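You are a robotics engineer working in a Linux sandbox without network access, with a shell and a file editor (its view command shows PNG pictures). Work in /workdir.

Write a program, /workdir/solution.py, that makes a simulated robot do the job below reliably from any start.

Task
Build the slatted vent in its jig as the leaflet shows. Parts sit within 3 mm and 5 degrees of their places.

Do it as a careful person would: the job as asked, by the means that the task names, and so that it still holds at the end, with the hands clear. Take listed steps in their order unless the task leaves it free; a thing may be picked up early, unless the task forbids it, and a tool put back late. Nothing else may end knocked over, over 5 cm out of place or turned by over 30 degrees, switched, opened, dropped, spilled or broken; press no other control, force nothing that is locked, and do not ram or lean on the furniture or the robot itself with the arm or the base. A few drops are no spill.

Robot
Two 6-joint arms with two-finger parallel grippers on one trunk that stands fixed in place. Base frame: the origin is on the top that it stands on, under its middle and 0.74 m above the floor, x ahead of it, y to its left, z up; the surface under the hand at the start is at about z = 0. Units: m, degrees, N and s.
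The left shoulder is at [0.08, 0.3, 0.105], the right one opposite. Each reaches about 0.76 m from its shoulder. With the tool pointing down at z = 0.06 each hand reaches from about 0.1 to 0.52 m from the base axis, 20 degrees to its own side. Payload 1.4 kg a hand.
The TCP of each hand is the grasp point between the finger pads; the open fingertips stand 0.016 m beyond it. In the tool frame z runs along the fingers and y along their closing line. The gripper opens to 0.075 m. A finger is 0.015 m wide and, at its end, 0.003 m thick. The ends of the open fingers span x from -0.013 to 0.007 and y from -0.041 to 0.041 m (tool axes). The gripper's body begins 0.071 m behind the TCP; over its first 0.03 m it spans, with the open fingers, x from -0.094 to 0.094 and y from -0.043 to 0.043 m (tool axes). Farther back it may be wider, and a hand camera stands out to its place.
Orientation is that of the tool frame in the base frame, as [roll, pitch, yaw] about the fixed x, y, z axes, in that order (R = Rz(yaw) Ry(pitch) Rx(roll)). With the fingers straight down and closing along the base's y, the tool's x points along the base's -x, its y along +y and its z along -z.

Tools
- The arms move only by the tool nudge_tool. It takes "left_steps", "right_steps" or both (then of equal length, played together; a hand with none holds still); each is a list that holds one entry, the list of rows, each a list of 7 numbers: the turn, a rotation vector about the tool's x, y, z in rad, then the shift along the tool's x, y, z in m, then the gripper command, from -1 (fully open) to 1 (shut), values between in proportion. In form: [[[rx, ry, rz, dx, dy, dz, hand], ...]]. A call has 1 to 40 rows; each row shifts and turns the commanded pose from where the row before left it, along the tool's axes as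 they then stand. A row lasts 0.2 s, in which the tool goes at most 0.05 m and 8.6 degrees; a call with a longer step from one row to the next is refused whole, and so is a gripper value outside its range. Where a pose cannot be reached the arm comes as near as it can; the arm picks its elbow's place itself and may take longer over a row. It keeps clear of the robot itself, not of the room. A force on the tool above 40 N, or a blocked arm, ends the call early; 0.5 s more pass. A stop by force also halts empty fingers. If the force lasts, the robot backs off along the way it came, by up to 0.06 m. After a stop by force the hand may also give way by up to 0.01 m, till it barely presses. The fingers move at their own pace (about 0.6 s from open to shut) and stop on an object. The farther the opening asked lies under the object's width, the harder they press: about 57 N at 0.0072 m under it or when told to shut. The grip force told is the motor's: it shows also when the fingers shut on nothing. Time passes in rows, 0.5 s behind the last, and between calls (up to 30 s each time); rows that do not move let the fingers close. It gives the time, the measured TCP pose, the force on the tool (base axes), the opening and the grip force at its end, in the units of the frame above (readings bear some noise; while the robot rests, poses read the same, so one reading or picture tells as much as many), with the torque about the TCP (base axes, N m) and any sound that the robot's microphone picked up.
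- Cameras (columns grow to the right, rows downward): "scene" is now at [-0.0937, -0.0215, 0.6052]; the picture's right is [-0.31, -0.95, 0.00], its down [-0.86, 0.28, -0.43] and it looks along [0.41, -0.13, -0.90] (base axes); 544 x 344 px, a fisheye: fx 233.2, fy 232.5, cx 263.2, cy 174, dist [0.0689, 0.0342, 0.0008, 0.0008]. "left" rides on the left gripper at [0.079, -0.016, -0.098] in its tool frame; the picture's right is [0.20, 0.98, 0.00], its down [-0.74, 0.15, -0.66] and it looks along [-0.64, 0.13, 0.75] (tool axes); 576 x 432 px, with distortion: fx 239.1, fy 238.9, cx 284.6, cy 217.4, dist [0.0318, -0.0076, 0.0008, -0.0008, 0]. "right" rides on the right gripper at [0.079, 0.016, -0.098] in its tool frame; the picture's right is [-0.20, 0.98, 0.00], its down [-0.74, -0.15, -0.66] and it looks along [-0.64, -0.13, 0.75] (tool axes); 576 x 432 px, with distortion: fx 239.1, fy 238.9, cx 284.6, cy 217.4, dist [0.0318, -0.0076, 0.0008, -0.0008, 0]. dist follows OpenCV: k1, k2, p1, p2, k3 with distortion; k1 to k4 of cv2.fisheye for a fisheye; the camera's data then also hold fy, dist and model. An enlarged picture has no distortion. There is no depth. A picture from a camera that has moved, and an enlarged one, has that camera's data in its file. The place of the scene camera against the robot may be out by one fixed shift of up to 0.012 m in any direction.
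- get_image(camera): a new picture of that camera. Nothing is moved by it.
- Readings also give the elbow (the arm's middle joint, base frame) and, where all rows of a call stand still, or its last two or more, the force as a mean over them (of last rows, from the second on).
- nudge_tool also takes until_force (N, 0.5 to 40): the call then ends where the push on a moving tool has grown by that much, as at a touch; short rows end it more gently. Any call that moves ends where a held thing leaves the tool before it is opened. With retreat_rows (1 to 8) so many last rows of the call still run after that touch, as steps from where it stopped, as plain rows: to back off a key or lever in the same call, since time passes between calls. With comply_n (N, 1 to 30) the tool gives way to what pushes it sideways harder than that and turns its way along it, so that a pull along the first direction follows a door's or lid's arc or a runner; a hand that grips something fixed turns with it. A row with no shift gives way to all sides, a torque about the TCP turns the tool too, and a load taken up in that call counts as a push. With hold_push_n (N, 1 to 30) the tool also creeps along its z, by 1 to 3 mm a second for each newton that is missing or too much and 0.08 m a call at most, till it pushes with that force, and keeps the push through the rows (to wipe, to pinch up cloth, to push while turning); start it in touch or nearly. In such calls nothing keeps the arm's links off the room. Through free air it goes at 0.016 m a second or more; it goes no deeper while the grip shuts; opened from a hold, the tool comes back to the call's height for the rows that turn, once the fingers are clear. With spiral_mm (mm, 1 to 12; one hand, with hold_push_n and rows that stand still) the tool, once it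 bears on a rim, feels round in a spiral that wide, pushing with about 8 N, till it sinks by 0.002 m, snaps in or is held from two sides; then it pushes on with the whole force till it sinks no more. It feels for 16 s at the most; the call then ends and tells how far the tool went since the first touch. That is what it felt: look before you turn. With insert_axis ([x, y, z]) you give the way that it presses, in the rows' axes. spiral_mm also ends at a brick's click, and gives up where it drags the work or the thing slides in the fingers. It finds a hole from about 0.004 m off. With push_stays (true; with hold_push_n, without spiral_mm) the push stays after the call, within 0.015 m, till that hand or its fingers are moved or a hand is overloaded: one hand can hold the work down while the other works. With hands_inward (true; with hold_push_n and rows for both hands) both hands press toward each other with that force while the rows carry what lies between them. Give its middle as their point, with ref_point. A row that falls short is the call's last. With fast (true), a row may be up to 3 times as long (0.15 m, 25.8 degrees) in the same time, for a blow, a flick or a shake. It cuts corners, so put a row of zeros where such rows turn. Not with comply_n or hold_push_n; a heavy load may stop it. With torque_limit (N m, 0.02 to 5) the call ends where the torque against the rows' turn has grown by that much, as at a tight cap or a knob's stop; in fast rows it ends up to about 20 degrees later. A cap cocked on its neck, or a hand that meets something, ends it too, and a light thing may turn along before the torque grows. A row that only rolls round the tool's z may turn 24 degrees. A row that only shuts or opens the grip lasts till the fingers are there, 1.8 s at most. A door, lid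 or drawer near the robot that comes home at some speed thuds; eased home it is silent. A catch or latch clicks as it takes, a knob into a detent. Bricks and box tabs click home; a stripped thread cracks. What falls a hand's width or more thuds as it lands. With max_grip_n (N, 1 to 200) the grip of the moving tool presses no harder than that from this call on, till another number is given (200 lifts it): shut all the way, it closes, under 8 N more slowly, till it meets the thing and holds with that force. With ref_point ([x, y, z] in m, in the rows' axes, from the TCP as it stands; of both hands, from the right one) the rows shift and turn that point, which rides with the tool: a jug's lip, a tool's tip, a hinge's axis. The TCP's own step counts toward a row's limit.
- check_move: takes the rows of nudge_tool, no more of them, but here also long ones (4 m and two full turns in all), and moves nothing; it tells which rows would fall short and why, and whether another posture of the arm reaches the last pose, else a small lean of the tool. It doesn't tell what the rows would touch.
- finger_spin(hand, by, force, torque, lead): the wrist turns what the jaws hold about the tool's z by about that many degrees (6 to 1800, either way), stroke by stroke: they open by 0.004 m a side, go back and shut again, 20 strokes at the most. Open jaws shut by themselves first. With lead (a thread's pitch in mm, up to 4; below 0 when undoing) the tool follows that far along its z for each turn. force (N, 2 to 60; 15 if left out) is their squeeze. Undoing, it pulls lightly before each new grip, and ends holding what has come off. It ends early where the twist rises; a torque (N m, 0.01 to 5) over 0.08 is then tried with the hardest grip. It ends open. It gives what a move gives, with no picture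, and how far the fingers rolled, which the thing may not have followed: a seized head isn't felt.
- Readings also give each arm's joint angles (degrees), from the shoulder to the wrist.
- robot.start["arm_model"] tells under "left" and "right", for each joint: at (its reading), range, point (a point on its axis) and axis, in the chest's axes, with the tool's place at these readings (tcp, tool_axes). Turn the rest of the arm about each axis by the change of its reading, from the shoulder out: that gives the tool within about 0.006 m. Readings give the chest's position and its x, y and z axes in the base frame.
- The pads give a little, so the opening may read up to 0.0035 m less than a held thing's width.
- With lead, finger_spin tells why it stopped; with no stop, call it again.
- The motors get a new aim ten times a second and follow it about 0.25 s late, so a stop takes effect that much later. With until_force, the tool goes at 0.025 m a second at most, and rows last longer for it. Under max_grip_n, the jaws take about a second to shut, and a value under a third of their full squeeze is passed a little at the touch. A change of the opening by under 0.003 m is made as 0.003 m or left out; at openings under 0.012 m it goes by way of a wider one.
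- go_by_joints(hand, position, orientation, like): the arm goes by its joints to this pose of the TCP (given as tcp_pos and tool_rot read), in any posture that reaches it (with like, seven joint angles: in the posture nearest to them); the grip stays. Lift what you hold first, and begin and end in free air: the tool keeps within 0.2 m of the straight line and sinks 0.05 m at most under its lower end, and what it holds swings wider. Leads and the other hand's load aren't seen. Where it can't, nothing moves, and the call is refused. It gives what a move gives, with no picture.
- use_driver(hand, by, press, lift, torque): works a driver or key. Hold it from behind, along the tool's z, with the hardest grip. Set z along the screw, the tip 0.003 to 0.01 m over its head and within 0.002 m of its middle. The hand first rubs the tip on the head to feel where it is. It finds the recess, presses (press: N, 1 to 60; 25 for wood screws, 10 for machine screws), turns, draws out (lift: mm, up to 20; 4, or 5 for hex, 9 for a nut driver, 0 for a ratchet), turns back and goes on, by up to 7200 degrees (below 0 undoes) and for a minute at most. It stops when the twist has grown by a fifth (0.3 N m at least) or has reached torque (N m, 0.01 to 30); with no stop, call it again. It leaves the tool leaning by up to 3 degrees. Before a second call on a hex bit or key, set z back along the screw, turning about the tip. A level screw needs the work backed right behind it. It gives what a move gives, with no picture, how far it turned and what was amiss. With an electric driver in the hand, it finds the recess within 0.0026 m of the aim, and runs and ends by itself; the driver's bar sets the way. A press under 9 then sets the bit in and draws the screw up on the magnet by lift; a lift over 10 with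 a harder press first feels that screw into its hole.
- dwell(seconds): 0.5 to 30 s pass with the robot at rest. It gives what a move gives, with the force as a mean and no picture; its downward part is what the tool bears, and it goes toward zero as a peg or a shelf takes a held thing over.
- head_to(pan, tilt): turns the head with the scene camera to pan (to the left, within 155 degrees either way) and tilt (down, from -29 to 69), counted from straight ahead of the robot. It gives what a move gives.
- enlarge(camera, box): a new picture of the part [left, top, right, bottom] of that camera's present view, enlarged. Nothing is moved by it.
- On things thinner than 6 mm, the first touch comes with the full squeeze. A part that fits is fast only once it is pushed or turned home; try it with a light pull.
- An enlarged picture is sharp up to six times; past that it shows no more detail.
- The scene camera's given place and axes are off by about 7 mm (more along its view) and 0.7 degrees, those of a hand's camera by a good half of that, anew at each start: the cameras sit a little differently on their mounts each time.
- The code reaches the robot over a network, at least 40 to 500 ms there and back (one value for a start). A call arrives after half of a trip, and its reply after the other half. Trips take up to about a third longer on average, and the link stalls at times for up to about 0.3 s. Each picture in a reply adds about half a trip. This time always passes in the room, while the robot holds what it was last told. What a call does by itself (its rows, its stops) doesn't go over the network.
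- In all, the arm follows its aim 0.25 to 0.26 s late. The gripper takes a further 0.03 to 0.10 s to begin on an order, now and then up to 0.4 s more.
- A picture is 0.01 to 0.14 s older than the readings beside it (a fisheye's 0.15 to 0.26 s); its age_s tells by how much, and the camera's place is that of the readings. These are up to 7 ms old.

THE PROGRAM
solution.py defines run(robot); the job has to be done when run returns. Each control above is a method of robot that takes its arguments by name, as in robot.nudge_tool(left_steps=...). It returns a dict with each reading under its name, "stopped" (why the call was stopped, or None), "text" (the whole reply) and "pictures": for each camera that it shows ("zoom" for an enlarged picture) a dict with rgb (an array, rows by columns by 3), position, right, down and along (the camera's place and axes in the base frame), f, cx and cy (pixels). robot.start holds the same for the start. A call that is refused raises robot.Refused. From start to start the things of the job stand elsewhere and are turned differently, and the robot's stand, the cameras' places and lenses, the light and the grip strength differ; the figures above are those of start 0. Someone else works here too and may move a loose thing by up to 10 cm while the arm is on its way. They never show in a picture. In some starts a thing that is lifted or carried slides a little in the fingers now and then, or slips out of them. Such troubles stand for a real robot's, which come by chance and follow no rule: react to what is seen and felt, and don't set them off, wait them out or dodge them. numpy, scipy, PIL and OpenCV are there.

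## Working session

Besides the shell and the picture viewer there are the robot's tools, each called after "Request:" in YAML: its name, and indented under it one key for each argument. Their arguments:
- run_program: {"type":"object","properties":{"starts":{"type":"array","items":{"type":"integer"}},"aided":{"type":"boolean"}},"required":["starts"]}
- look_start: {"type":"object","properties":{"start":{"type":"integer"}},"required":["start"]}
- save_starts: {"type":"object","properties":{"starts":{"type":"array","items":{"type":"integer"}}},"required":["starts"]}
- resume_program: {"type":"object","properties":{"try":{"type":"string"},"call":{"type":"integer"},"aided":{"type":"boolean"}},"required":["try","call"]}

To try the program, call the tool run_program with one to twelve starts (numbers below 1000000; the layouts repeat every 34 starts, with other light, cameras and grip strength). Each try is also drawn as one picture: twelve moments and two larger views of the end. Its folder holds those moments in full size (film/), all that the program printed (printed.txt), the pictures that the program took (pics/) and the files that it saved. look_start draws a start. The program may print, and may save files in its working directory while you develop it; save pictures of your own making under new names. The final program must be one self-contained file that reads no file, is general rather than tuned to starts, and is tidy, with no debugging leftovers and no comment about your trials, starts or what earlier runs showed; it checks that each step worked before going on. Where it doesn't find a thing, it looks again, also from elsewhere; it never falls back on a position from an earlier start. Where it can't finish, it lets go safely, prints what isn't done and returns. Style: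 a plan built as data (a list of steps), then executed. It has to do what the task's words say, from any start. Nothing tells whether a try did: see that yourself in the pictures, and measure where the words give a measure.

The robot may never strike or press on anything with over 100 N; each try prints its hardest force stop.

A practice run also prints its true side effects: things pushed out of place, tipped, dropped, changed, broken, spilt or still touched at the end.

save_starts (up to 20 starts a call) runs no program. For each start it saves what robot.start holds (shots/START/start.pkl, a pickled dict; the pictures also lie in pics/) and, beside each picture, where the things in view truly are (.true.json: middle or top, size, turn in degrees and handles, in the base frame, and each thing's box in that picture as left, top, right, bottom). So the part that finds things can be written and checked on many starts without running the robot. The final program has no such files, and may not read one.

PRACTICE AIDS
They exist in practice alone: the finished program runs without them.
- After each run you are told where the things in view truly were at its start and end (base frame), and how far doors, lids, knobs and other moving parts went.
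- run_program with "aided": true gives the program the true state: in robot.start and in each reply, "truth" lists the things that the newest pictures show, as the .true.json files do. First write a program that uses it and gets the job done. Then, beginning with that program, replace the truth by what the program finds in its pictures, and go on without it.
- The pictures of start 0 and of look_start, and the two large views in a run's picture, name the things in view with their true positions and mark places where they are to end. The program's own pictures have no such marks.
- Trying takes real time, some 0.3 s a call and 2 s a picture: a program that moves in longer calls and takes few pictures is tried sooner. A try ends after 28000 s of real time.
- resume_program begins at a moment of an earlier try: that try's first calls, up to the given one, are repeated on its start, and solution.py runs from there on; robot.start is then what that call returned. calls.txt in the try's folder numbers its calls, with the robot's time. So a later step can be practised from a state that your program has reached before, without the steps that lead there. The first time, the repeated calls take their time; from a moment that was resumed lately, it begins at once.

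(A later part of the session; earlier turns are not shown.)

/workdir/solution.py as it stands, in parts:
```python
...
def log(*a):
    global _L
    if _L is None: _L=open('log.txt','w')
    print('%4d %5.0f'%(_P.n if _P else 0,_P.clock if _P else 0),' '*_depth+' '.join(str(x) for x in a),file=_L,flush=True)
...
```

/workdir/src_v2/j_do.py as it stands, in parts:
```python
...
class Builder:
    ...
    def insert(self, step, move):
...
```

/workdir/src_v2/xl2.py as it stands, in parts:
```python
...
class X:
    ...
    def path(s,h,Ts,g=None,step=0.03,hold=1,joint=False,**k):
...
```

Request:
run_program:
  starts: [0,1,4,6,7,9,12,14,15,16,17,18]
  aided: true

```text
start 0: the program ran to its end; ended at 1265 s after 755 calls; force stops 0; side effects: none; picture: runs/020_start0/film.png
truly, at the start (base frame, m): near jamb middle [0.288, 0.21, 0.023], turned 179.0 degrees; end board middle [0.436, 0.107, 0.023], turned -4.0 degrees; long facing middle [0.365, 0.322, 0.006], turned 0.0 degrees; short facing middle [0.428, -0.404, 0.006], turned -2.0 degrees; far jamb middle [0.324, 0.273, 0.023], turned -2.0 degrees; end board middle [0.526, 0.012, 0.023], turned -13.0 degrees; long facing middle [0.383, 0.402, 0.006], turned -3.0 degrees; short facing middle [0.525, -0.328, 0.006], turned -163.0 degrees; cedar slat middle [0.288, -0.217, 0.028], turned -90.0 degrees; cedar slat middle [0.288, -0.255, 0.028], turned -90.0 degrees; cedar slat middle [0.288, -0.293, 0.028], turned -90.0 degrees; cedar slat middle [0.288, -0.331, 0.028], turned -90.0 degrees; cedar slat middle [0.288, -0.369, 0.028], turned -90.0 degrees; cedar slat middle [0.288, -0.407, 0.028], turned -90.0 degrees; dowel middle [0.465, -0.073, 0.022], turned -90.0 degrees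; dowel middle [0.465, -0.111, 0.022], turned -90.0 degrees
truly, at the end (base frame, m): near jamb middle [0.243, 0.0, 0.035], turned -90.0 degrees; end board middle [0.312, 0.122, 0.035], turned 90.0 degrees; long facing middle [0.382, -0.001, 0.064], turned -90.0 degrees; short facing middle [0.313, -0.138, 0.064], turned 90.0 degrees; far jamb middle [0.381, 0.0, 0.035], turned -90.0 degrees; end board middle [0.311, -0.122, 0.035], turned -90.0 degrees; long facing middle [0.243, 0.0, 0.064], turned -90.0 degrees; short facing middle [0.313, 0.137, 0.064], turned -90.0 degrees; cedar slat middle [0.311, 0.085, 0.038], turned -90.0 degrees; cedar slat middle [0.312, 0.051, 0.038], turned -90.0 degrees; cedar slat middle [0.311, 0.017, 0.038], turned -90.0 degrees; cedar slat middle [0.311, -0.017, 0.038], turned -90.0 degrees; cedar slat middle [0.311, -0.051, 0.038], turned -90.0 degrees; cedar slat middle [0.311, -0.085, 0.038], turned -90.0 degrees; dowel middle [0.243, 0.136, 0.055], turned -34.0 degrees; dowel middle [0.382, 0.136, 0.055], turned -101.0 degrees
The vent is built.

start 1: the program ran to its end; ended at 1418 s after 829 calls; force stops 0; side effects: none; picture: runs/020_start1/film.png
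truly, at the start (base frame, m): near jamb middle [0.328, 0.212, 0.023], turned -3.0 degrees; end board middle [0.444, 0.111, 0.023], turned 162.0 degrees; long facing middle [0.355, 0.315, 0.006], turned 177.0 degrees; short facing middle [0.418, -0.492, 0.006], turned 159.0 degrees; far jamb middle [0.338, 0.264, 0.023], turned 0.0 degrees; end board middle [0.514, 0.005, 0.023], turned -177.0 degrees; long facing middle [0.245, 0.476, 0.006], turned 158.0 degrees; short facing middle [0.551, -0.35, 0.006], turned 162.0 degrees; cedar slat middle [0.288, -0.217, 0.028], turned -90.0 degrees; cedar slat middle [0.288, -0.255, 0.028], turned -90.0 degrees; cedar slat middle [0.288, -0.293, 0.028], turned -90.0 degrees; cedar slat middle [0.288, -0.331, 0.028], turned -90.0 degrees; cedar slat middle [0.288, -0.369, 0.028], turned -90.0 degrees; cedar slat middle [0.288, -0.407, 0.028], turned -90.0 degrees; dowel middle [0.465, -0.035, 0.022], turned -90.0 degrees; dowel middle [0.465, -0.073, 0.022], turned -90.0 degrees
truly, at the end (base frame, m): near jamb middle [0.243, 0.0, 0.035], turned -90.0 degrees; end board middle [0.311, 0.122, 0.035], turned 90.0 degrees; long facing middle [0.381, -0.001, 0.064], turned 90.0 degrees; short facing middle [0.311, 0.137, 0.064], turned -90.0 degrees; far jamb middle [0.381, 0.0, 0.035], turned -90.0 degrees; end board middle [0.312, -0.122, 0.035], turned -90.0 degrees; long facing middle [0.242, 0.0, 0.064], turned 90.0 degrees; short facing middle [0.311, -0.138, 0.064], turned 90.0 degrees; cedar slat middle [0.311, 0.084, 0.038], turned -90.0 degrees; cedar slat middle [0.312, 0.05, 0.038], turned -90.0 degrees; cedar slat middle [0.311, 0.016, 0.038], turned -90.0 degrees; cedar slat middle [0.311, -0.018, 0.038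], turned -90.0 degrees; cedar slat middle [0.311, -0.052, 0.038], turned -90.0 degrees; cedar slat middle [0.311, -0.086, 0.038], turned -90.0 degrees; dowel middle [0.242, 0.136, 0.055], turned -11.0 degrees; dowel middle [0.381, 0.136, 0.055], turned -101.0 degrees
The vent is built.

start 4: the program ran to its end; ended at 1438 s after 892 calls; force stops 0; side effects: none; picture: runs/020_start4/film.png
truly, at the start (base frame, m): near jamb middle [0.379, 0.114, 0.023], turned -1.0 degrees; end board middle [0.523, -0.263, 0.023], turned -5.0 degrees; long facing middle [0.36, 0.228, 0.006], turned -2.0 degrees; short facing middle [0.41, -0.405, 0.006], turned 2.0 degrees; far jamb middle [0.234, 0.168, 0.023], turned 176.0 degrees; end board middle [0.472, 0.019, 0.023], turned 54.0 degrees; long facing middle [0.395, 0.325, 0.006], turned -13.0 degrees; short facing middle [0.533, -0.467, 0.006], turned 168.0 degrees; cedar slat middle [0.288, -0.317, 0.028], turned -90.0 degrees; cedar slat middle [0.288, -0.355, 0.028], turned -90.0 degrees; cedar slat middle [0.288, -0.393, 0.028], turned -90.0 degrees; cedar slat middle [0.288, -0.431, 0.028], turned -90.0 degrees; cedar slat middle [0.288, -0.469, 0.028], turned -90.0 degrees; cedar slat middle [0.288, -0.507, 0.028], turned -90.0 degrees; dowel middle [0.465, -0.135, 0.022], turned -90.0 degrees; dowel middle [0.465, -0.173, 0.022], turned -90.0 degrees
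truly, at the end (base frame, m): near jamb middle [0.243, -0.1, 0.035], turned -90.0 degrees; end board middle [0.312, 0.022, 0.035], turned -90.0 degrees; long facing middle [0.243, -0.1, 0.064], turned -90.0 degrees; short facing middle [0.311, 0.037, 0.064], turned -90.0 degrees; far jamb middle [0.381, -0.1, 0.035], turned -90.0 degrees; end board middle [0.313, -0.222, 0.035], turned -90.0 degrees; long facing middle [0.382, -0.1, 0.064], turned -90.0 degrees; short facing middle [0.312, -0.238, 0.064], turned -90.0 degrees; cedar slat middle [0.312, -0.015, 0.038], turned -90.0 degrees; cedar slat middle [0.312, -0.049, 0.038], turned -90.0 degrees; cedar slat middle [0.312, -0.083, 0.038], turned -90.0 degrees; cedar slat middle [0.312, -0.117, 0.038], turned -90.0 degrees; cedar slat middle [0.313, -0.151, 0.038], turned -90.0 degrees; cedar slat middle [0.313, -0.185, 0.038], turned -90.0 degrees; dowel middle [0.243, 0.036, 0.055], turned 101.0 degrees; dowel middle [0.381, 0.036, 0.055], turned -34.0 degrees
The vent is built.

start 6: the program ran to its end; ended at 1274 s after 807 calls; force stops 0; side effects: none; picture: runs/020_start6/film.png
truly, at the start (base frame, m): near jamb middle [0.34, 0.142, 0.023], turned -177.0 degrees; end board middle [0.516, 0.024, 0.023], turned 143.0 degrees; long facing middle [0.371, 0.271, 0.006], turned 177.0 degrees; short facing middle [0.416, -0.365, 0.006], turned -1.0 degrees; far jamb middle [0.355, 0.199, 0.023], turned 4.0 degrees; end board middle [0.429, -0.173, 0.023], turned -177.0 degrees; long facing middle [0.379, 0.394, 0.006], turned -5.0 degrees; short facing middle [0.497, -0.398, 0.006], turned 11.0 degrees; cedar slat middle [0.288, -0.267, 0.028], turned -90.0 degrees;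 cedar slat middle [0.288, -0.305, 0.028], turned -90.0 degrees; cedar slat middle [0.288, -0.343, 0.028], turned -90.0 degrees; cedar slat middle [0.288, -0.381, 0.028], turned -90.0 degrees; cedar slat middle [0.288, -0.419, 0.028], turned -90.0 degrees; cedar slat middle [0.288, -0.457, 0.028], turned -90.0 degrees; dowel middle [0.465, -0.085, 0.022], turned -90.0 degrees; dowel middle [0.465, -0.123, 0.022], turned -90.0 degrees
truly, at the end (base frame, m): near jamb middle [0.243, -0.05, 0.035], turned -90.0 degrees; end board middle [0.311, -0.172, 0.035], turned 90.0 degrees; long facing middle [0.381, -0.051, 0.064], turned 90.0 degrees; short facing middle [0.313, -0.188, 0.064], turned -90.0 degrees; far jamb middle [0.381, -0.05, 0.035], turned -90.0 degrees; end board middle [0.312, 0.072, 0.035], turned 90.0 degrees; long facing middle [0.243, -0.05, 0.064], turned -90.0 degrees; short facing middle [0.313, 0.087, 0.064], turned 89.0 degrees; cedar slat middle [0.311, 0.035, 0.038], turned -90.0 degrees; cedar slat middle [0.311, 0.001, 0.038], turned -90.0 degrees; cedar slat middle [0.311, -0.033, 0.038], turned -90.0 degrees; cedar slat middle [0.312, -0.067, 0.038], turned -90.0 degrees; cedar slat middle [0.311, -0.101, 0.038], turned -90.0 degrees; cedar slat middle [0.311, -0.135, 0.038], turned -90.0 degrees; dowel middle [0.381, 0.086, 0.055], turned -56.0 degrees; dowel middle [0.243, 0.087, 0.055], turned -169.0 degrees
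The vent is built.

start 7: the program ran to its end; ended at 1264 s after 777 calls; force stops 0; side effects: none; picture: runs/020_start7/film.png
truly, at the start (base frame, m): near jamb middle [0.392, 0.195, 0.023], turned -5.0 degrees; end board middle [0.451, 0.087, 0.023], turned 1.0 degrees; long facing middle [0.357, 0.317, 0.006], turned -4.0 degrees; far jamb middle [0.307, 0.258, 0.023], turned 3.0 degrees; end board middle [0.517, 0.026, 0.023], turned -171.0 degrees; long facing middle [0.395, 0.493, 0.006], turned -18.0 degrees; short facing middle [0.504, -0.287, 0.006], turned -160.0 degrees; cedar slat middle [0.288, -0.217, 0.028], turned -90.0 degrees; cedar slat middle [0.288, -0.255, 0.028], turned -90.0 degrees; cedar slat middle [0.288, -0.293, 0.028], turned -90.0 degrees; cedar slat middle [0.288, -0.331, 0.028], turned -90.0 degrees; cedar slat middle [0.288, -0.369, 0.028], turned -90.0 degrees; cedar slat middle [0.288, -0.407, 0.028], turned -90.0 degrees; dowel middle [0.465, -0.035, 0.022], turned -90.0 degrees; dowel middle [0.465, -0.073, 0.022], turned -90.0 degrees; dowel middle [0.465, -0.111, 0.022], turned -90.0 degrees
truly, at the end (base frame, m): near jamb middle [0.243, 0.0, 0.035], turned -90.0 degrees; end board middle [0.312, 0.122, 0.035], turned 90.0 degrees; long facing middle [0.382, -0.001, 0.064], turned -90.0 degrees; short facing middle [0.311, -0.138, 0.064], turned 90.0 degrees; far jamb middle [0.381, 0.0, 0.035], turned -90.0 degrees; end board middle [0.312, -0.122, 0.035], turned -90.0 degrees; long facing middle [0.242, 0.0, 0.064], turned -90.0 degrees; short facing middle [0.313, 0.137, 0.064], turned -90.0 degrees; cedar slat middle [0.311, 0.084, 0.038], turned -90.0 degrees; cedar slat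 middle [0.311, 0.05, 0.038], turned -90.0 degrees; cedar slat middle [0.311, 0.016, 0.038], turned -90.0 degrees; cedar slat middle [0.312, -0.018, 0.038], turned -90.0 degrees; cedar slat middle [0.311, -0.052, 0.038], turned -90.0 degrees; cedar slat middle [0.312, -0.086, 0.038], turned -90.0 degrees; dowel middle [0.243, 0.136, 0.055], turned -34.0 degrees; dowel middle [0.381, 0.136, 0.055], turned -101.0 degrees
The vent is built.

start 9: the program ran to its end; ended at 1198 s after 689 calls; force stops 0; side effects: none; picture: runs/020_start9/film.png
truly, at the start (base frame, m): near jamb middle [0.344, 0.207, 0.023], turned -1.0 degrees; end board middle [0.443, 0.096, 0.023], turned 8.0 degrees; long facing middle [0.39, 0.32, 0.006], turned 5.0 degrees; short facing middle [0.458, -0.34, 0.006], turned -168.0 degrees; far jamb middle [0.391, 0.249, 0.023], turned 2.0 degrees; end board middle [0.539, 0.038, 0.023], turned 6.0 degrees; long facing middle [0.282, 0.402, 0.006], turned -7.0 degrees; short facing middle [0.511, -0.141, 0.006], turned 174.0 degrees; cedar slat middle [0.288, -0.217, 0.028], turned -90.0 degrees; cedar slat middle [0.288, -0.255, 0.028], turned -90.0 degrees; cedar slat middle [0.288, -0.293, 0.028], turned -90.0 degrees; cedar slat middle [0.288, -0.331, 0.028], turned -90.0 degrees; cedar slat middle [0.288, -0.369, 0.028], turned -90.0 degrees; cedar slat middle [0.288, -0.407, 0.028], turned -90.0 degrees; dowel middle [0.465, -0.073, 0.022], turned -90.0 degrees; dowel middle [0.465, -0.111, 0.022], turned -90.0 degrees
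truly, at the end (base frame, m): near jamb middle [0.243, 0.0, 0.035], turned -90.0 degrees; end board middle [0.312, 0.122, 0.035], turned 90.0 degrees; long facing middle [0.381, 0.0, 0.064], turned -90.0 degrees; short facing middle [0.312, 0.137, 0.064], turned -90.0 degrees; far jamb middle [0.381, 0.0, 0.035], turned -90.0 degrees; end board middle [0.312, -0.122, 0.035], turned 90.0 degrees; long facing middle [0.242, 0.001, 0.064], turned -90.0 degrees; short facing middle [0.311, -0.137, 0.064], turned -90.0 degrees; cedar slat middle [0.311, 0.085, 0.038], turned -90.0 degrees; cedar slat middle [0.311, 0.051, 0.038], turned -90.0 degrees; cedar slat middle [0.311, 0.016, 0.038], turned -90.0 degrees; cedar slat middle [0.311, -0.018, 0.038], turned -90.0 degrees; cedar slat middle [0.311, -0.052, 0.038], turned -90.0 degrees; cedar slat middle [0.312, -0.086, 0.038], turned -90.0 degrees; dowel middle [0.242, 0.136, 0.055], turned -11.0 degrees; dowel middle [0.381, 0.136, 0.055], turned -101.0 degrees
The vent is built.

start 12: the program ran to its end; ended at 1360 s after 722 calls; force stops 0; side effects: none; picture: runs/020_start12/film.png
truly, at the start (base frame, m): near jamb middle [0.284, 0.094, 0.023], turned 1.0 degrees; end board middle [0.465, -0.004, 0.023], turned -4.0 degrees; long facing middle [0.365, 0.223, 0.006], turned 1.0 degrees; short facing middle [0.3, -0.646, 0.006], turned -140.0 degrees; far jamb middle [0.245, 0.16, 0.023], turned 5.0 degrees; end board middle [0.521, -0.057, 0.023], turned -1.0 degrees; long facing middle [0.288, 0.319, 0.006], turned 10.0 degrees; short facing middle [0.47, -0.481, 0.006], turned 36.0 degrees; cedar slat middle [0.288, -0.317, 0.028], turned -90.0 degrees; cedar slat middle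 [0.288, -0.355, 0.028], turned -90.0 degrees; cedar slat middle [0.288, -0.393, 0.028], turned -90.0 degrees; cedar slat middle [0.288, -0.431, 0.028], turned -90.0 degrees; cedar slat middle [0.288, -0.469, 0.028], turned -90.0 degrees; cedar slat middle [0.288, -0.507, 0.028], turned -90.0 degrees; dowel middle [0.465, -0.135, 0.022], turned -90.0 degrees; dowel middle [0.465, -0.173, 0.022], turned -90.0 degrees
truly, at the end (base frame, m): near jamb middle [0.243, -0.1, 0.035], turned -90.0 degrees; end board middle [0.311, 0.022, 0.035], turned -90.0 degrees; long facing middle [0.381, -0.099, 0.064], turned -90.0 degrees; short facing middle [0.311, -0.237, 0.064], turned -90.0 degrees; far jamb middle [0.381, -0.1, 0.035], turned -90.0 degrees; end board middle [0.311, -0.222, 0.035], turned 90.0 degrees; long facing middle [0.242, -0.1, 0.064], turned -90.0 degrees; short facing middle [0.311, 0.037, 0.064], turned 90.0 degrees; cedar slat middle [0.311, -0.015, 0.038], turned -90.0 degrees; cedar slat middle [0.311, -0.049, 0.038], turned -90.0 degrees; cedar slat middle [0.311, -0.083, 0.038], turned -90.0 degrees; cedar slat middle [0.311, -0.117, 0.038], turned -90.0 degrees; cedar slat middle [0.311, -0.151, 0.038], turned -90.0 degrees; cedar slat middle [0.311, -0.185, 0.038], turned -90.0 degrees; dowel middle [0.242, 0.036, 0.055], turned 101.0 degrees; dowel middle [0.381, 0.037, 0.055], turned -56.0 degrees
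The vent is built.

start 14: the program ran to its end; ended at 1403 s after 807 calls; force stops 0; side effects: none; picture: runs/020_start14/film.png
truly, at the start (base frame, m): near jamb middle [0.345, 0.197, 0.023], turned -1.0 degrees; end board middle [0.443, 0.077, 0.023], turned 176.0 degrees; long facing middle [0.407, 0.33, 0.006], turned 1.0 degrees; short facing middle [0.426, -0.276, 0.006], turned -1.0 degrees; far jamb middle [0.329, 0.273, 0.023], turned 1.0 degrees; end board middle [0.493, 0.1, 0.023], turned -4.0 degrees; long facing middle [0.32, 0.458, 0.006], turned 151.0 degrees; short facing middle [0.537, -0.403, 0.006], turned -12.0 degrees; cedar slat middle [0.288, -0.217, 0.028], turned -90.0 degrees; cedar slat middle [0.288, -0.255, 0.028], turned -90.0 degrees; cedar slat middle [0.288, -0.293, 0.028], turned -90.0 degrees; cedar slat middle [0.288, -0.331, 0.028], turned -90.0 degrees; cedar slat middle [0.288, -0.369, 0.028], turned -90.0 degrees; cedar slat middle [0.288, -0.407, 0.028], turned -90.0 degrees; dowel middle [0.465, -0.073, 0.022], turned -90.0 degrees; dowel middle [0.465, -0.111, 0.022], turned -90.0 degrees
truly, at the end (base frame, m): near jamb middle [0.243, 0.0, 0.035], turned -90.0 degrees; end board middle [0.312, -0.122, 0.035], turned -90.0 degrees; long facing middle [0.381, -0.001, 0.064], turned -90.0 degrees; short facing middle [0.312, 0.137, 0.064], turned -90.0 degrees; far jamb middle [0.381, 0.0, 0.035], turned -90.0 degrees; end board middle [0.312, 0.122, 0.035], turned -90.0 degrees; long facing middle [0.242, -0.001, 0.064], turned 90.0 degrees; short facing middle [0.311, -0.138, 0.064], turned 90.0 degrees; cedar slat middle [0.311, 0.084, 0.038], turned -90.0 degrees; cedar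 slat middle [0.311, 0.05, 0.038], turned -90.0 degrees; cedar slat middle [0.311, 0.016, 0.038], turned -90.0 degrees; cedar slat middle [0.311, -0.018, 0.038], turned -90.0 degrees; cedar slat middle [0.311, -0.052, 0.038], turned -90.0 degrees; cedar slat middle [0.312, -0.086, 0.038], turned -90.0 degrees; dowel middle [0.243, 0.136, 0.055], turned -34.0 degrees; dowel middle [0.381, 0.136, 0.055], turned -101.0 degrees
Setback: the short facing is not where it was.
The vent is built.

start 15: the program ran to its end; ended at 1181 s after 761 calls; force stops 0; side effects: none; picture: runs/020_start15/film.png
truly, at the start (base frame, m): near jamb middle [0.32, 0.216, 0.023], turned 3.0 degrees; end board middle [0.447, 0.111, 0.023], turned 4.0 degrees; long facing middle [0.273, 0.365, 0.006], turned -3.0 degrees; short facing middle [0.416, -0.341, 0.006], turned -5.0 degrees; far jamb middle [0.365, 0.26, 0.023], turned 0.0 degrees; end board middle [0.487, 0.088, 0.023], turned -7.0 degrees; long facing middle [0.424, 0.476, 0.006], turned 178.0 degrees; short facing middle [0.492, -0.34, 0.006], turned -2.0 degrees; cedar slat middle [0.288, -0.217, 0.028], turned -90.0 degrees; cedar slat middle [0.288, -0.255, 0.028], turned -90.0 degrees; cedar slat middle [0.288, -0.293, 0.028], turned -90.0 degrees; cedar slat middle [0.288, -0.331, 0.028], turned -90.0 degrees; cedar slat middle [0.288, -0.369, 0.028], turned -90.0 degrees; cedar slat middle [0.288, -0.407, 0.028], turned -90.0 degrees; dowel middle [0.465, -0.035, 0.022], turned -90.0 degrees; dowel middle [0.465, -0.073, 0.022], turned -90.0 degrees
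truly, at the end (base frame, m): near jamb middle [0.243, 0.0, 0.035], turned -90.0 degrees; end board middle [0.311, 0.122, 0.035], turned 90.0 degrees; long facing middle [0.381, 0.001, 0.064], turned -90.0 degrees; short facing middle [0.312, -0.136, 0.064], turned -90.0 degrees; far jamb middle [0.381, 0.0, 0.035], turned -90.0 degrees; end board middle [0.312, -0.122, 0.035], turned 90.0 degrees; long facing middle [0.242, 0.001, 0.064], turned 90.0 degrees; short facing middle [0.312, 0.138, 0.064], turned 90.0 degrees; cedar slat middle [0.311, 0.085, 0.038], turned -90.0 degrees; cedar slat middle [0.311, 0.051, 0.038], turned -90.0 degrees; cedar slat middle [0.311, 0.017, 0.038], turned -90.0 degrees; cedar slat middle [0.311, -0.017, 0.038], turned -90.0 degrees; cedar slat middle [0.311, -0.051, 0.038], turned -90.0 degrees; cedar slat middle [0.311, -0.085, 0.038], turned -90.0 degrees; dowel middle [0.381, 0.137, 0.055], turned -42.0 degrees; dowel middle [0.243, 0.137, 0.055], turned -11.0 degrees
The vent is built.

start 16: the program ran to its end; ended at 1224 s after 807 calls; force stops 0; side effects: vent long0 is still touched; picture: runs/020_start16/film.png
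truly, at the start (base frame, m): near jamb middle [0.326, 0.278, 0.023], turned 19.0 degrees; end board middle [0.465, 0.135, 0.023], turned 4.0 degrees; long facing middle [0.479, 0.38, 0.006], turned 178.0 degrees; short facing middle [0.41, -0.378, 0.006], turned -172.0 degrees; far jamb middle [0.355, 0.533, 0.023], turned -173.0 degrees; end board middle [0.512, 0.121, 0.023], turned 1.0 degrees; long facing middle [0.351, 0.445, 0.006], turned 2.0 degrees; short facing middle [0.511, -0.272, 0.006], turned -14.0 degrees; cedar slat middle [0.288, -0.167, 0.028], turned -90.0 degrees; cedar slat middle [0.288, -0.205, 0.028], turned -90.0 degrees; cedar slat middle [0.288, -0.243, 0.028], turned -90.0 degrees; cedar slat middle [0.288, -0.281, 0.028], turned -90.0 degrees; cedar slat middle [0.288, -0.319, 0.028], turned -90.0 degrees; cedar slat middle [0.288, -0.357, 0.028], turned -90.0 degrees; dowel middle [0.465, -0.061, 0.022], turned -90.0 degrees; dowel middle [0.465, -0.099, 0.022], turned -90.0 degrees
truly, at the end (base frame, m): near jamb middle [0.243, 0.05, 0.035], turned -90.0 degrees; end board middle [0.311, 0.172, 0.035], turned -90.0 degrees; long facing middle [0.472, 0.383, 0.072], turned 178.0 degrees; short facing middle [0.41, -0.378, 0.006], turned -172.0 degrees; far jamb middle [0.381, 0.05, 0.035], turned -90.0 degrees; end board middle [0.312, -0.072, 0.035], turned 90.0 degrees; long facing middle [0.242, 0.05, 0.064], turned -90.0 degrees; short facing middle [0.511, -0.272, 0.006], turned -14.0 degrees; cedar slat middle [0.311, 0.135, 0.038], turned -90.0 degrees; cedar slat middle [0.311, 0.101, 0.038], turned -90.0 degrees; cedar slat middle [0.311, 0.067, 0.038], turned -90.0 degrees; cedar slat middle [0.312, 0.033, 0.038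], turned -90.0 degrees; cedar slat middle [0.312, -0.001, 0.038], turned -90.0 degrees; cedar slat middle [0.312, -0.035, 0.038], turned -90.0 degrees; dowel middle [0.243, 0.186, 0.055], turned -11.0 degrees; dowel middle [0.381, 0.186, 0.055], turned -47.0 degrees
Setback: the left arm has no clear way.
Setback: the left arm has no clear way.
Setback: the left arm has no clear way.
Setback: the left arm has no clear way.
Setback: the left arm has no clear way.
Setback: the left arm has no clear way.
Setback: the left arm has no clear way.
Setback: the left arm has no clear way.
Setback: the left arm has no clear way.
Setback: the left arm has no clear way.
Setback: the left arm has no clear way.
Setback: the left arm has no clear way.
Setback: the left arm has no clear way.
Setback: the left arm has no clear way.
Setback: the left arm has no clear way.
Setback: the left arm has no clear way.
Setback: the left arm has no clear way.
Setback: the left arm has no clear way.
Setback: the left arm has no clear way.
Setback: the left arm has no clear way.
Setback: the left arm has no clear way.
Setback: the left arm has no clear way.
Setback: the left arm has no clear way.
Setback: the left arm has no clear way.
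Setback: the left arm has no clear way.
Setback: the left arm has no clear way.
Setback: the left arm has no clear way.
Setback: the left arm has no clear way.
Setback: the left arm has no clear way.
Setback: the left arm has no clear way.
Setback: the left arm has no clear way.
Setback: the left arm has no clear way.
Setback: the left arm has no clear way.
Setback: the left arm has no clear way.
Setback: the left arm has no clear way.
Setback: the left arm has no clear way.
Setback: the left arm has no clear way.
Setback: the left arm has no clear way.
Setback: the left arm has no clear way.
Setback: the left arm has no clear way.
Setback: the left arm has no clear way.
Setback: the left arm has no clear way.
Setback: the left arm has no clear way.
Setback: the left arm has no clear way.
Setback: the left arm has no clear way.
Setback: the left arm has no clear way.
Setback: the left arm has no clear way.
Setback: the left arm has no clear way.
Setback: the left arm has no clear way.
Setback: the left arm has no clear way.
Setback: the left arm has no clear way.
Setback: the left arm has no clear way.
Setback: the left arm has no clear way.
Setback: the left arm has no clear way.
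Setback: the left arm has no clear way.
Setback: the left arm has no clear way.
Setback: the left arm has no clear way.
Setback: the left arm has no clear way.
Setback: the left arm has no clear way.
Not done: far long facing, left short facing, right short facing.

start 17: the program ran to its end; ended at 1293 s after 799 calls; force stops 0; side effects: none; picture: runs/020_start17/film.png
truly, at the start (base frame, m): near jamb middle [0.386, 0.208, 0.023], turned 0.0 degrees; end board middle [0.451, 0.106, 0.023], turned 2.0 degrees; long facing middle [0.352, 0.32, 0.006], turned 0.0 degrees; short facing middle [0.451, -0.335, 0.006], turned 8.0 degrees; far jamb middle [0.361, 0.261, 0.023], turned -2.0 degrees; end board middle [0.538, 0.032, 0.023], turned 1.0 degrees; long facing middle [0.249, 0.489, 0.006], turned 135.0 degrees; short facing middle [0.564, -0.362, 0.006], turned -179.0 degrees; cedar slat middle [0.288, -0.217, 0.028], turned -90.0 degrees; cedar slat middle [0.288, -0.255, 0.028], turned -90.0 degrees; cedar slat middle [0.288, -0.293, 0.028], turned -90.0 degrees; cedar slat middle [0.288, -0.331, 0.028], turned -90.0 degrees; cedar slat middle [0.288, -0.369, 0.028], turned -90.0 degrees; cedar slat middle [0.288, -0.407, 0.028], turned -90.0 degrees; dowel middle [0.465, -0.073, 0.022], turned -90.0 degrees; dowel middle [0.465, -0.111, 0.022], turned -90.0 degrees
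truly, at the end (base frame, m): near jamb middle [0.243, 0.0, 0.035], turned -90.0 degrees; end board middle [0.311, 0.122, 0.035], turned 90.0 degrees; long facing middle [0.381, 0.0, 0.064], turned -90.0 degrees; short facing middle [0.312, 0.138, 0.064], turned -90.0 degrees; far jamb middle [0.381, 0.0, 0.035], turned -90.0 degrees; end board middle [0.312, -0.122, 0.035], turned 90.0 degrees; long facing middle [0.242, 0.0, 0.064], turned 90.0 degrees; short facing middle [0.312, -0.136, 0.067], turned 91.0 degrees; cedar slat middle [0.311, 0.085, 0.038], turned -90.0 degrees; cedar slat middle [0.311, 0.051, 0.038], turned -90.0 degrees; cedar slat middle [0.312, 0.017, 0.038], turned -90.0 degrees; cedar slat middle [0.311, -0.017, 0.038], turned -90.0 degrees; cedar slat middle [0.312, -0.051, 0.038], turned -90.0 degrees; cedar slat middle [0.311, -0.085, 0.038], turned -90.0 degrees; dowel middle [0.243, 0.136, 0.055], turned -11.0 degrees; dowel middle [0.381, 0.137, 0.055], turned -101.0 degrees
The vent is built.

start 18: the program ran to its end; ended at 1436 s after 877 calls; force stops 0; side effects: none; picture: runs/020_start18/film.png
truly, at the start (base frame, m): near jamb middle [0.348, 0.177, 0.023], turned 7.0 degrees; end board middle [0.462, 0.025, 0.023], turned -13.0 degrees; long facing middle [0.326, 0.453, 0.006], turned -24.0 degrees; short facing middle [0.417, -0.387, 0.006], turned -11.0 degrees; far jamb middle [0.329, 0.245, 0.023], turned 4.0 degrees; end board middle [0.514, 0.016, 0.023], turned -178.0 degrees; long facing middle [0.3, 0.318, 0.006], turned 1.0 degrees; short facing middle [0.565, -0.35, 0.006], turned 8.0 degrees; cedar slat middle [0.288, -0.267, 0.028], turned -90.0 degrees; cedar slat middle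 [0.288, -0.305, 0.028], turned -90.0 degrees; cedar slat middle [0.288, -0.343, 0.028], turned -90.0 degrees; cedar slat middle [0.288, -0.381, 0.028], turned -90.0 degrees; cedar slat middle [0.288, -0.419, 0.028], turned -90.0 degrees; cedar slat middle [0.288, -0.457, 0.028], turned -90.0 degrees; dowel middle [0.465, -0.085, 0.022], turned -90.0 degrees; dowel middle [0.465, -0.123, 0.022], turned -90.0 degrees
truly, at the end (base frame, m): near jamb middle [0.243, -0.05, 0.035], turned -90.0 degrees; end board middle [0.312, 0.072, 0.035], turned -90.0 degrees; long facing middle [0.242, -0.049, 0.064], turned -90.0 degrees; short facing middle [0.312, 0.088, 0.064], turned 90.0 degrees; far jamb middle [0.381, -0.05, 0.035], turned -90.0 degrees; end board middle [0.311, -0.172, 0.035], turned 90.0 degrees; long facing middle [0.381, -0.049, 0.064], turned -90.0 degrees; short facing middle [0.311, -0.187, 0.064], turned -90.0 degrees; cedar slat middle [0.312, 0.035, 0.038], turned -90.0 degrees; cedar slat middle [0.312, 0.001, 0.038], turned -90.0 degrees; cedar slat middle [0.312, -0.033, 0.038], turned -90.0 degrees; cedar slat middle [0.311, -0.067, 0.038], turned -90.0 degrees; cedar slat middle [0.311, -0.101, 0.038], turned -90.0 degrees; cedar slat middle [0.311, -0.135, 0.038], turned -90.0 degrees; dowel middle [0.381, 0.087, 0.055], turned -57.0 degrees; dowel middle [0.242, 0.087, 0.055], turned -34.0 degrees
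Setback: the right arm was stopped (stopped in row 11 (right hand): the arm was blocked (hand on something outside); the commanded pose is now the measured one).
Setback: the right arm was stopped (stopped in row 10 (right hand): the arm was blocked (hand on something outside); the commanded pose is now the measured one).
The vent is built.
```

```bash
cd /workdir; cat > ev <<'EOF'
#!/usr/bin/env python3
# unusual events per run, and the true final errors
import sys,glob,re,json,os
import numpy as np
for a in sys.argv[1:]:
  for d in sorted(glob.glob(f'/workdir/runs/{a}*')):
    if not os.path.exists(d+'/log.txt'): continue
    steps=[]; cur=None; end=''
    for l in open(d+'/log.txt'):
        w=l.split()
        if len(w)<3 or not w[0].isdigit():
            if 'Error' in l: end+=l.strip()[:100]
            continue
        if w[2]=='====': cur=dict(n=w[0],name=l.split('STEP ')[1].split(' real')[0],ENTER=0,follow=0,wiggle=0,BACK_OUT=0,look=0,x=[]); steps.append(cur); continue
        if w[2]=='END': end+=' '.join(w)
        if not cur: continue
        if w[2] in cur: cur[w[2]]+=1
        t=None
        if w[2] in ('SETBACK',): t=w[0]+':'+' '.join(w[3:])[:60]
        if w[2] in ('SOUND','SET_DOWN','PUSH','INJECT','FOUND_IN_SEAT','HAND_OVER','DRIFT'): t=w[0]+':'+w[2]
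        if w[2]=='SLID':
            v=[float(x) for x in re.findall(r'-?\d+\.\d+',l[l.index('['):])]; t='slid%.0f/%.0f'%(np.linalg.norm(v[:3]),np.linalg.norm(v[3:]))
        if w[2]=='SURVEY' and 'missing {}' not in l: t=w[0]+':'+l[l.index('missing'):l.index('}')+1]
        if w[2]=='SEATED':
            o=float(l.split(' out ')[1].split()[0])
            if o>2: t='out%.1f'%o
        if t and (not cur['x'] or cur['x'][-1].split(':',1)[-1]!=t.split(':',1)[-1]): cur['x'].append(t)
    out=[]
    for s in steps:
        x=list(s['x'])[:9]
        if s['ENTER']>1 or s['wiggle']>1 or s['follow']>7: x.insert(0,'e%d f%d w%d'%(s['ENTER'],s['follow'],s['wiggle']))
        if x: out.append('[%s@%s %s]'%(s['name'].replace('facing','F').replace('end board','B').replace('dowel','D'),s['n'],' '.join(x)))
    print(d.split('/')[-1],end,' '.join(out))
EOF
chmod +x ev; ./ev 020
```

```text
020_start0 755 1265 END real 1308s [near jamb@32 e2 f7 w0 45:SET_DOWN 56:DRIFT] [far left D@451 e1 f13 w4 slid4/0] [near right D@529 531:DRIFT] [far right D@571 573:DRIFT] [left short F@668 675:DRIFT]
020_start1 829 1418 END real 1410s [near jamb@32 e2 f6 w2] [slat 6@390 slid2/1 slid2/0] [far left D@477 e1 f5 w2 out4.3 527:PUSH] [right short F@748 e2 f7 w0 763:SET_DOWN]
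020_start12 722 1359 END real 1323s [near long F@537 542:DRIFT] [right short F@657 e2 f5 w2 slid0/2]
020_start14 807 1403 END real 1412s [near jamb@32 e1 f4 w2 59:DRIFT] [far jamb@72 91:DRIFT] [left B@104 106:DRIFT] [right B@146 159:DRIFT] [slat 3@246 slid2/1 slid3/0] [slat 4@279 slid3/1] [near left D@386 e1 f9 w1] [far left D@447 e1 f5 w2 out4.2 495:PUSH 502:DRIFT] [near right D@511 e2 f4 w3 516:DRIFT slid4/1 slid5/1 slid4/1] [near long F@621 643:DRIFT] [far long F@653 680:DRIFT] [left short F@686 701:DRIFT] [right short F@732 737:the short facing is not where it was 747:PUSH 762:DRIFT]
020_start15 761 1181 END real 1259s [near jamb@32 e1 f4 w2] [far jamb@72 slid7/2 slid10/1] [slat 2@222 slid4/1] [slat 3@258 slid3/0] [slat 4@295 slid3/0 slid4/0] [slat 5@326 slid4/0] [far left D@428 e1 f13 w4 slid4/1] [near right D@500 slid4/1 slid4/2]
020_start16 807 1224 END real 1354s [near jamb@32 e2 f6 w2 78:DRIFT] [far jamb@87 e4 f10 w6 slid1/2] [slat 4@362 slid3/0] [slat 6@442 slid2/1 slid3/1] [near right D@563 567:DRIFT] [far right D@612 631:DRIFT] [near long F@666 686:DRIFT] [far long F@705 717:the left arm has no clear way 719:SET_DOWN 719:the left arm has no clear way 721:SET_DOWN 721:the left arm has no clear way 723:SET_DOWN 723:the left arm has no clear way 725:SET_DOWN 725:the left arm has no clear way]
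020_start17 799 1293 END real 1380s [near jamb@32 e2 f6 w2 47:DRIFT] [far jamb@98 121:DRIFT] [left B@140 142:DRIFT] [right B@174 184:DRIFT] [near right D@502 514:DRIFT] [far long F@610 636:DRIFT] [left short F@649 e2 f17 w3 669:DRIFT] [right short F@739 739:PUSH]
020_start18 877 1436 END real 1509s [near jamb@32 e1 f4 w2 51:DRIFT] [right B@142 148:DRIFT] [slat 2@227 slid3/0] [slat 3@260 e2 f6 w2 slid2/0 slid1/3] [near left D@432 436:DRIFT] [near right D@504 506:DRIFT] [far long F@631 635:DRIFT] [right short F@727 e2 f9 w2 727:PUSH 745:DRIFT 746:the right arm was stopped (stopped in row 11 (right hand): t 758:PUSH 767:DRIFT 778:the right arm was stopped (stopped in row 10 (right hand): t 791:PUSH 813:DRIFT slid0/2]
020_start4 892 1438 END real 1549s [near jamb@33 e2 f6 w2] [far jamb@113 slid4/1] [slat 4@363 slid1/2] [near left D@462 slid3/1] [left short F@722 e1 f14 w3 slid0/3 slid0/2 slid0/3] [right short F@798 e3 f12 w5 slid1/5 slid0/3 slid0/2]
020_start6 807 1274 END real 1368s [far jamb@81 slid12/2] [near long F@601 e2 f5 w2] [far long F@676 694:DRIFT] [right short F@750 e1 f10 w1 slid0/3]
020_start7 777 1264 END real 1320s [slat 6@350 e1 f4 w2]
020_start9 689 1197 END real 1231s [near jamb@32 e1 f4 w2] [right B@142 146:DRIFT]
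```

```bash
cd /workdir; ./lg2 020_start17 "STEP right short facing" 90 | tail -45 | cut -c1-200
```

```text
750 lower 3.3 mm, short -1.3  F[-4. -0. 1.]
751 r part 0.76/82 [0.4 0.2 2.0|0.07 0.01 -0.15] est-true [0.7 -0.3 0. ] y-179.0 t0
752 follow  F[1. -0. 1.]
752 WITHDRAW
753 follow  F[1. -1. -1.]
753 SEARCH
754 go r 
758 SURVEY missing {} jig [311.02 -9.51] []
758 PICK short facing at [511. -373. 6.] up [-0. -0. 1.] right cost 0.7 z [0. 0. -1.] tip [0. 0. -3.] tilt 0 open 56 short 0
760 go r 
761 r part 0.86/95 [-1.9 -8.1 -76.9|0.18 0.52 -0.43] est-true [-1. -1.8 0. ] y180.0 t0
762 go r 
763 r part 0.87/94 [-1.5 4.2 -23.9|2.85 -0.41 -0.07] est-true [-1. -2. 0.] y180.0 t0
765 r part 0.88/88 [0.2 7.4 -23.7|3.49 -0.28 0.02] est-true [-1.2 -2.1 0. ] y180.0 t0
766 lower 24.2 mm, short 2.2  F[-3. 1. 1.]
767 r part 0.87/88 [-0.0 1.4 -1.2|0.63 -0.11 -0.02] est-true [-1.1 -2.1 0. ] y180.0 t0
768 opening 0.0 -> 34.8 F[-5. 0. 2.]
769 r held 0.88/68 [-0.1 0.0 -1.3|0.03 -0.30 -0.05] est-true [-0.6 -2.2 -0.1] y180.0 t0
770 follow  F[-3. 0. -1.]
771 r held 0.86/68 [-0.0 0.1 -1.2|0.04 -0.24 -0.06] est-true [0. -3. 1.3] y180.0 t0
771 INSERT [311. -146. 64.] right cost 0.2 z [0. 0. -1.] tip [0. 0. -3.] tilt 0 open 46 short 2
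772 go r 
773 r held 0.80/57 [-0.0 0.0 -1.2|0.02 -0.40 0.01] seat [-1.5 0.7 45.3|-1.11 0.08 0.49] est-true [0.2 -0.8 -0.7] y91.0 t1
773 ENTER
774 go r 
777 r held 0.70/134 [0.0 0.2 -0.9|0.10 -0.14 -0.07] seat [-0.6 0.9 16.9|0.61 -0.66 0.17] est-true [0.1 0.3 -0.1] y91.0 t1
780 r held 0.70/134 [0.1 0.1 -1.1|0.13 -0.26 -0.08] seat [0.2 0.3 16.8|0.48 -0.86 -0.03] est-true [-0.1 -0.3 -0.2] y90.0 t1
781 lower 13.7 mm, short 3.2  F[-5. -2. 3.]
783 r held 0.75/141 [0.0 0.1 -1.4|0.18 -0.59 -0.08] seat [-0.4 -0.2 6.2|-0.52 0.66 -0.02] est-true [0.3 -0.7 -0.8] y90.0 t1
783 PUSH_HOME
784 follow  F[2. 1. 0.]
785 follow  F[-0. 0. 2.]
787 r held 0.75/138 [-0.0 0.0 -1.3|0.12 -0.68 -0.17] seat [0.3 -0.2 4.4|0.17 -0.81 0.15] est-true [-0. -0.7 -0.6] y91.0 t1
788 follow  F[0. -0. 3.]
790 r held 0.72/131 [0.3 0.0 -1.6|0.11 -2.20 -0.06] seat [0.7 -0.2 2.8|0.64 -2.05 0.29] est-true [0.3 -0.7 -0.2] y91.0 t2
792 opening 46.0 -> 46.0 F[2. 1. -0.]
792 WITHDRAW
793 follow  F[-2. -1. -1.]
795 r part 0.56/168 est-true [0.4 -0.9 -2.3] y91.0 t9
795 presence 88.3
795 SEATED right short facing out 1.4 est-true [0.4 -0.9 -2.2] y91.0 t9 [0.4 -0.3 0.8|0.26 -0.36 0.63]
796 go r 
798 opening 46.0 -> 46.0 F[0. -0. 1.]
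799 opening 46.0 -> 46.0 F[-0. 1. -0.]
799 END real 1380s
```

```bash
cd /workdir; f(){ awk "/STEP $2/{p=1;next} /==== STEP/{p=0} p" runs/$1/log.txt | awk '/INSERT/{p=1} p' | grep -v " settle\| go \|DRIFT" | sed 's/look \(.\) inn \[[^]]*\] sup [0-9./]* /\1 /; s/others \[[^]]*\]//; s/^ *\([0-9]*\) *[0-9]* */\1 /; s/  */ /g; s/\[ /[/g; s/est-true \[[^]]*\]//' | cut -c1-170; }; f 020_start17 "left short"; echo; f 020_start4 "left short"; declare -f f > /tmp/f.sh
```

```text
663 INSERT [311. 127. 64.] right cost 1.6 z [-0.34 0. -0.94] tip [0. 0. -1.] tilt 0 open 46 short 2
666 r held 0.79/72 [-0.8 0.0 0.4| 0.03 0.07 -0.06] seat [-9.4 -3.0 35.2|-1.30 1.21 0.08]  y-90.0 t1
666 ENTER
670 r held 0.79/72 [-0.8 -0.0 0.4| 0.05 0.09 -0.09] seat [-1.7 1.7 14.9| 1.34 -0.03 0.04]  y-90.0 t2
673 r held 0.78/72 [-0.8 -0.0 0.4| 0.04 0.14 -0.10] seat [-1.3 0.4 15.4| 1.00 -0.29 0.16]  y-90.0 t1
676 r held 0.79/72 [-0.8 -0.0 0.4| 0.04 0.15 -0.09] seat [0.5 1.1 16.4| 1.42 -0.48 -0.03]  y-90.0 t2
679 r held 0.78/72 [-0.8 -0.0 0.4| 0.04 0.16 -0.10] seat [-1.0 0.5 16.7| 1.29 -0.28 -0.12]  y-90.0 t1
682 r held 0.78/72 [-0.8 -0.0 0.4| 0.04 0.21 -0.10] seat [-0.3 0.2 16.8| 1.12 -0.52 0.08]  y-90.0 t1
683 lower 13.8 mm, short 3.1 F[-2. -2. 1.]
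685 r held 0.82/72 [-0.8 -0.0 0.5| 0.03 0.19 -0.11] seat [0.2 0.4 7.4| 0.17 -0.15 0.05]  y-90.0 t0
685 PUSH_HOME
686 follow miss [-0.01 -0.32 0.26 -0.01 0.14 -0.12] F[-0. -1. -1.]
687 follow miss [-0.03 -0.38 -1.16 0.95 0.63 -0.05] F[-1. -1. 3.]
689 r held 0.81/72 [-0.8 -0.0 0.4| 0.03 0.17 -0.08] seat [2.1 2.7 9.0| 0.34 -0.61 -0.10]  y-90.0 t1
690 follow miss [-0.07 -0.44 -1.44 1.23 0.54 -0.08] F[0. 4. 6.]
692 r held 0.81/72 [-0.8 -0.0 0.4| 0.04 0.16 -0.08] seat [2.4 3.1 8.9| 0.43 -0.67 -0.07]  y-90.0 t1
694 follow miss [-0.02 -0.02 0.26 -0.02 0.38 0.29] F[-1. -6. -2.]
695 follow miss [-0.05 -0.68 -1.19 0.8 0.5 -0.19] F[0. 3. 6.]
697 r held 0.79/72 [-0.8 -0.0 0.4| 0.04 0.13 -0.10] seat [0.1 4.5 9.5| 0.78 -0.80 0.16]  y-90.0 t1
698 follow miss [0.11 -0.89 -1.02 0.79 0.71 0.02] F[-0. 1. 7.]
699 wiggle 0.7 F[0. 0. 3.]
701 r held 0.79/72 [-0.7 -0.0 0.4| 0.06 -0.05 -0.11] seat [0.2 2.7 9.4| 0.37 -0.80 0.23]  y-90.0 t1
703 follow miss [-0.01 -0.1 0.26 -0.01 0.59 0.06] F[0. 0. -1.]
704 follow miss [-0.01 -0.59 -1.54 1.43 0.77 0.04] F[0. 1. 5.]
706 r held 0.79/72 [-0.7 -0.0 0.4| 0.05 -0.02 -0.12] seat [0.2 2.7 9.2| 0.36 -0.96 -0.13]  y-90.0 t1
707 follow miss [0.14 -0.66 -1.73 1.69 0.87 -0.14] F[1. 5. 8.]
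708 wiggle 0.7 F[1. 4. 7.]
710 r held 0.78/64 [-0.6 0.0 0.4| 0.05 -0.15 -0.14] seat [0.2 1.1 8.6|-0.05 -0.89 -0.05]  y-90.0 t1
712 follow miss [-0. -0.09 0.11 0.13 0.56 -0.08] F[1. 4. 2.]
713 follow miss [0.09 -0.71 -1.56 1.4 0.8 0.01] F[0. 5. 7.]
715 r held 0.78/64 [-0.6 -0.0 0.3| 0.07 -0.18 -0.14] seat [0.3 2.9 8.7| 0.49 -0.96 -0.11]  y-90.0 t1
716 follow miss [0.03 -0.84 -1.84 1.81 0.82 -0.27] F[0. 4. 8.]
717 wiggle 0.7 F[0. -0. 3.]
719 r held 0.78/64 [-0.6 0.0 0.3| 0.07 -0.20 -0.15] seat [0.2 1.0 8.6| 0.01 -1.01 -0.03]  y-90.0 t1
719 BACK_OUT
720 follow miss [0.11 0.05 -0.07 0.26 0.49 0.07] F[-1. -4. -1.]
720 ENTER
724 r held 0.73/65 [-0.5 0.2 0.5| 0.01 -0.09 -0.13] seat [-0.8 -1.7 16.6| 0.41 0.07 -0.06]  y-90.0 t1
727 r held 0.76/64 [-0.6 -0.0 0.4| 0.06 -0.14 -0.14] seat [-0.0 0.7 17.2| 0.82 -0.02 -0.05]  y-90.0 t1
728 lower 14.2 mm, short 1.4 F[-1. -3. 2.]
730 r held 0.79/64 [-0.7 -0.0 0.3| 0.07 -0.16 -0.17] seat [-0.0 -0.2 3.2|-0.72 0.38 -0.13]  y-90.0 t1
730 PUSH_HOME
731 follow miss [-0.04 0.07 -0.16 0.55 -0.04 -0.02] F[0. 1. 1.]
732 follow miss [-0.01 -0.01 0.26 0.19 0.05 -0.01] F[1. 4. 3.]
734 r held 0.74/65 [-0.7 -0.0 0.3| 0.09 -0.17 -0.13] seat [0.5 0.8 -0.6|-0.38 0.01 0.25]  y-90.0 t0
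736 opening 46.0 -> 46.0 F[-0. -0. 0.]
736 WITHDRAW
737 follow miss [-0. 0.11 -0.48 0.1 0.03 0.09] F[-0. -2. -0.]
739 r part 0.74/104  y-90.0 t0
739 presence 59.4
739 SEATED left short facing out -0.3  y-90.0 t0 [0.5 1.1 -0.5|-0.37 0.09 0.13]

738 INSERT [317. 29. 64.] right cost 0.5 z [0.17 0. -0.98] tip [0. 0. -2.] tilt 0 open 46 short 0
740 r held 0.83/54 [0.2 -0.0 0.3| 0.08 -0.00 0.02] seat [-5.7 -4.8 44.5|-1.51 -0.25 0.52]  y-90.0 t2
740 ENTER
744 r held 0.79/108 [0.2 0.0 0.4| 0.05 0.09 -0.05] seat [-0.7 0.2 13.2| 0.52 -0.18 -0.26]  y-91.0 t0
747 r held 0.78/107 [0.2 0.0 0.4| 0.07 0.06 0.00] seat [1.5 1.3 11.6| 0.85 -0.56 0.05]  y-90.0 t1
750 r held 0.76/109 [0.3 -0.0 0.3| 0.04 0.00 0.03] seat [-0.7 0.0 11.3| 0.28 -0.29 -0.01]  y-90.0 t0
753 r held 0.76/109 [0.2 0.1 0.5| 0.10 0.12 0.01] seat [-0.1 -0.4 11.5| 0.50 -0.07 0.25]  y-90.0 t0
756 r held 0.78/108 [0.2 -0.0 0.3| 0.04 0.05 0.02] seat [0.2 0.2 11.5| 0.32 -0.54 -0.11]  y-90.0 t1
757 lower 8.5 mm, short 1.9 F[-1. -3. 0.]
759 r held 0.73/109 [0.2 0.1 0.5| 0.12 -0.03 0.04] seat [-0.2 -0.2 5.7|-0.31 -0.07 -0.07]  y-90.0 t0
759 PUSH_HOME
760 follow miss [-0.12 -0.49 0.85 -0.11 0.16 -0.07] F[0. 0. 0.]
761 follow miss [-0.12 -0.83 0.1 0.63 0.16 -0.01] F[0. 2. 5.]
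763 SLID [-0.2 -0.1 0.3|-0.12 2.90 -0.05]
763 r held 0.71/106 [-0.0 0.0 0.7| 0.11 2.62 0.19] seat [-0.2 -0.4 2.9|-0.07 2.38 -0.02]  y-90.0 t2
764 follow miss [-0.32 -1.88 0.98 -0.08 -0.36 -0.11] F[1. -1. 4.]
766 r held 0.71/109 [0.1 0.0 0.9| 0.07 3.22 0.24] seat [-0.4 -0.6 5.6| 1.00 0.28 -0.19]  y-90.0 t1
768 follow miss [-0.18 -1. 1.71 -0.97 0.42 0.13] F[-2. -5. -2.]
769 follow miss [-0.3 -1.43 -0.32 1.05 0.36 0.13] F[3. 3. 6.]
771 r held 0.69/112 [0.0 -0.0 1.1| 0.11 3.60 0.27] seat [-1.2 -0.8 6.1| 0.37 -0.33 -0.41]  y-91.0 t0
772 follow miss [-0.12 -1.62 -0.22 1.33 0.15 0.17] F[1. 1. 6.]
773 wiggle 0.7 F[-1. 0. 4.]
775 r held 0.69/111 [0.1 0.0 1.1| 0.10 3.64 0.28] seat [-1.2 -0.7 6.0| 0.41 -0.29 -0.27]  y-91.0 t0
777 follow miss [-0. -0.64 1.26 -0.01 0.01 0.26] F[-2. -2. -2.]
778 follow miss [-0.08 -0.99 -0.38 1.56 0.09 0.31] F[3. 6. 7.]
780 SLID [-0.4 -0.0 0.3|-0.08 2.53 -0.29]
780 r held 0.69/113 [-0.2 -0.0 1.0| 0.06 5.88 0.34] seat [-1.1 -0.5 3.2|-0.14 2.38 -0.17]  y-90.0 t2
781 follow miss [-0.3 -1.52 -0.25 1.23 -0.66 -0.1 ] F[2. 1. 4.]
782 wiggle 0.7 F[2. 1. 4.]
784 r held 0.63/107 [-0.1 -0.0 1.5| 0.07 7.50 0.42] seat [-0.4 -0.5 3.9| 0.84 1.66 -0.26]  y-91.0 t3
786 follow miss [-0.07 -0.45 1. 0.08 -0.2 0.02] F[0. -1. 0.]
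787 follow miss [-0.07 -0.93 -1.05 2.2 -0.1 0.02] F[1. 2. 7.]
789 SLID [-0.2 0.0 -0.2|-0.04 1.97 -0.43]
789 r held 0.65/109 [-0.3 -0.1 1.2| 0.11 9.42 0.40] seat [-0.1 -0.7 3.1|-0.06 2.22 -0.15]  y-90.0 t2
790 follow miss [-0.18 -1.99 0.05 0.84 0.04 -0.22] F[1. -0. 5.]
791 wiggle 0.7 F[2. 2. 5.]
793 SLID [-0.1 0.1 0.2|-0.07 2.83 -0.41]
793 r held 0.66/111 [-0.4 -0.1 1.5| 0.09 12.35 0.45] seat [-0.3 -0.2 3.5| 0.74 2.23 -0.06]  y-90.0 t3
795 opening 46.0 -> 46.0 F[2. 2. 1.]
795 WITHDRAW
796 follow miss [-0.08 -0.04 1.93 -0.35 -0.01 -0.04] F[-1. -0. -2.]
798 r part 0.53/102  y-90.0 t10
798 presence 79.0
798 SEATED left short facing out 1.2  y-90.0 t10 [-0.6 -0.3 1.0|-0.33 -0.06 -0.95]
```

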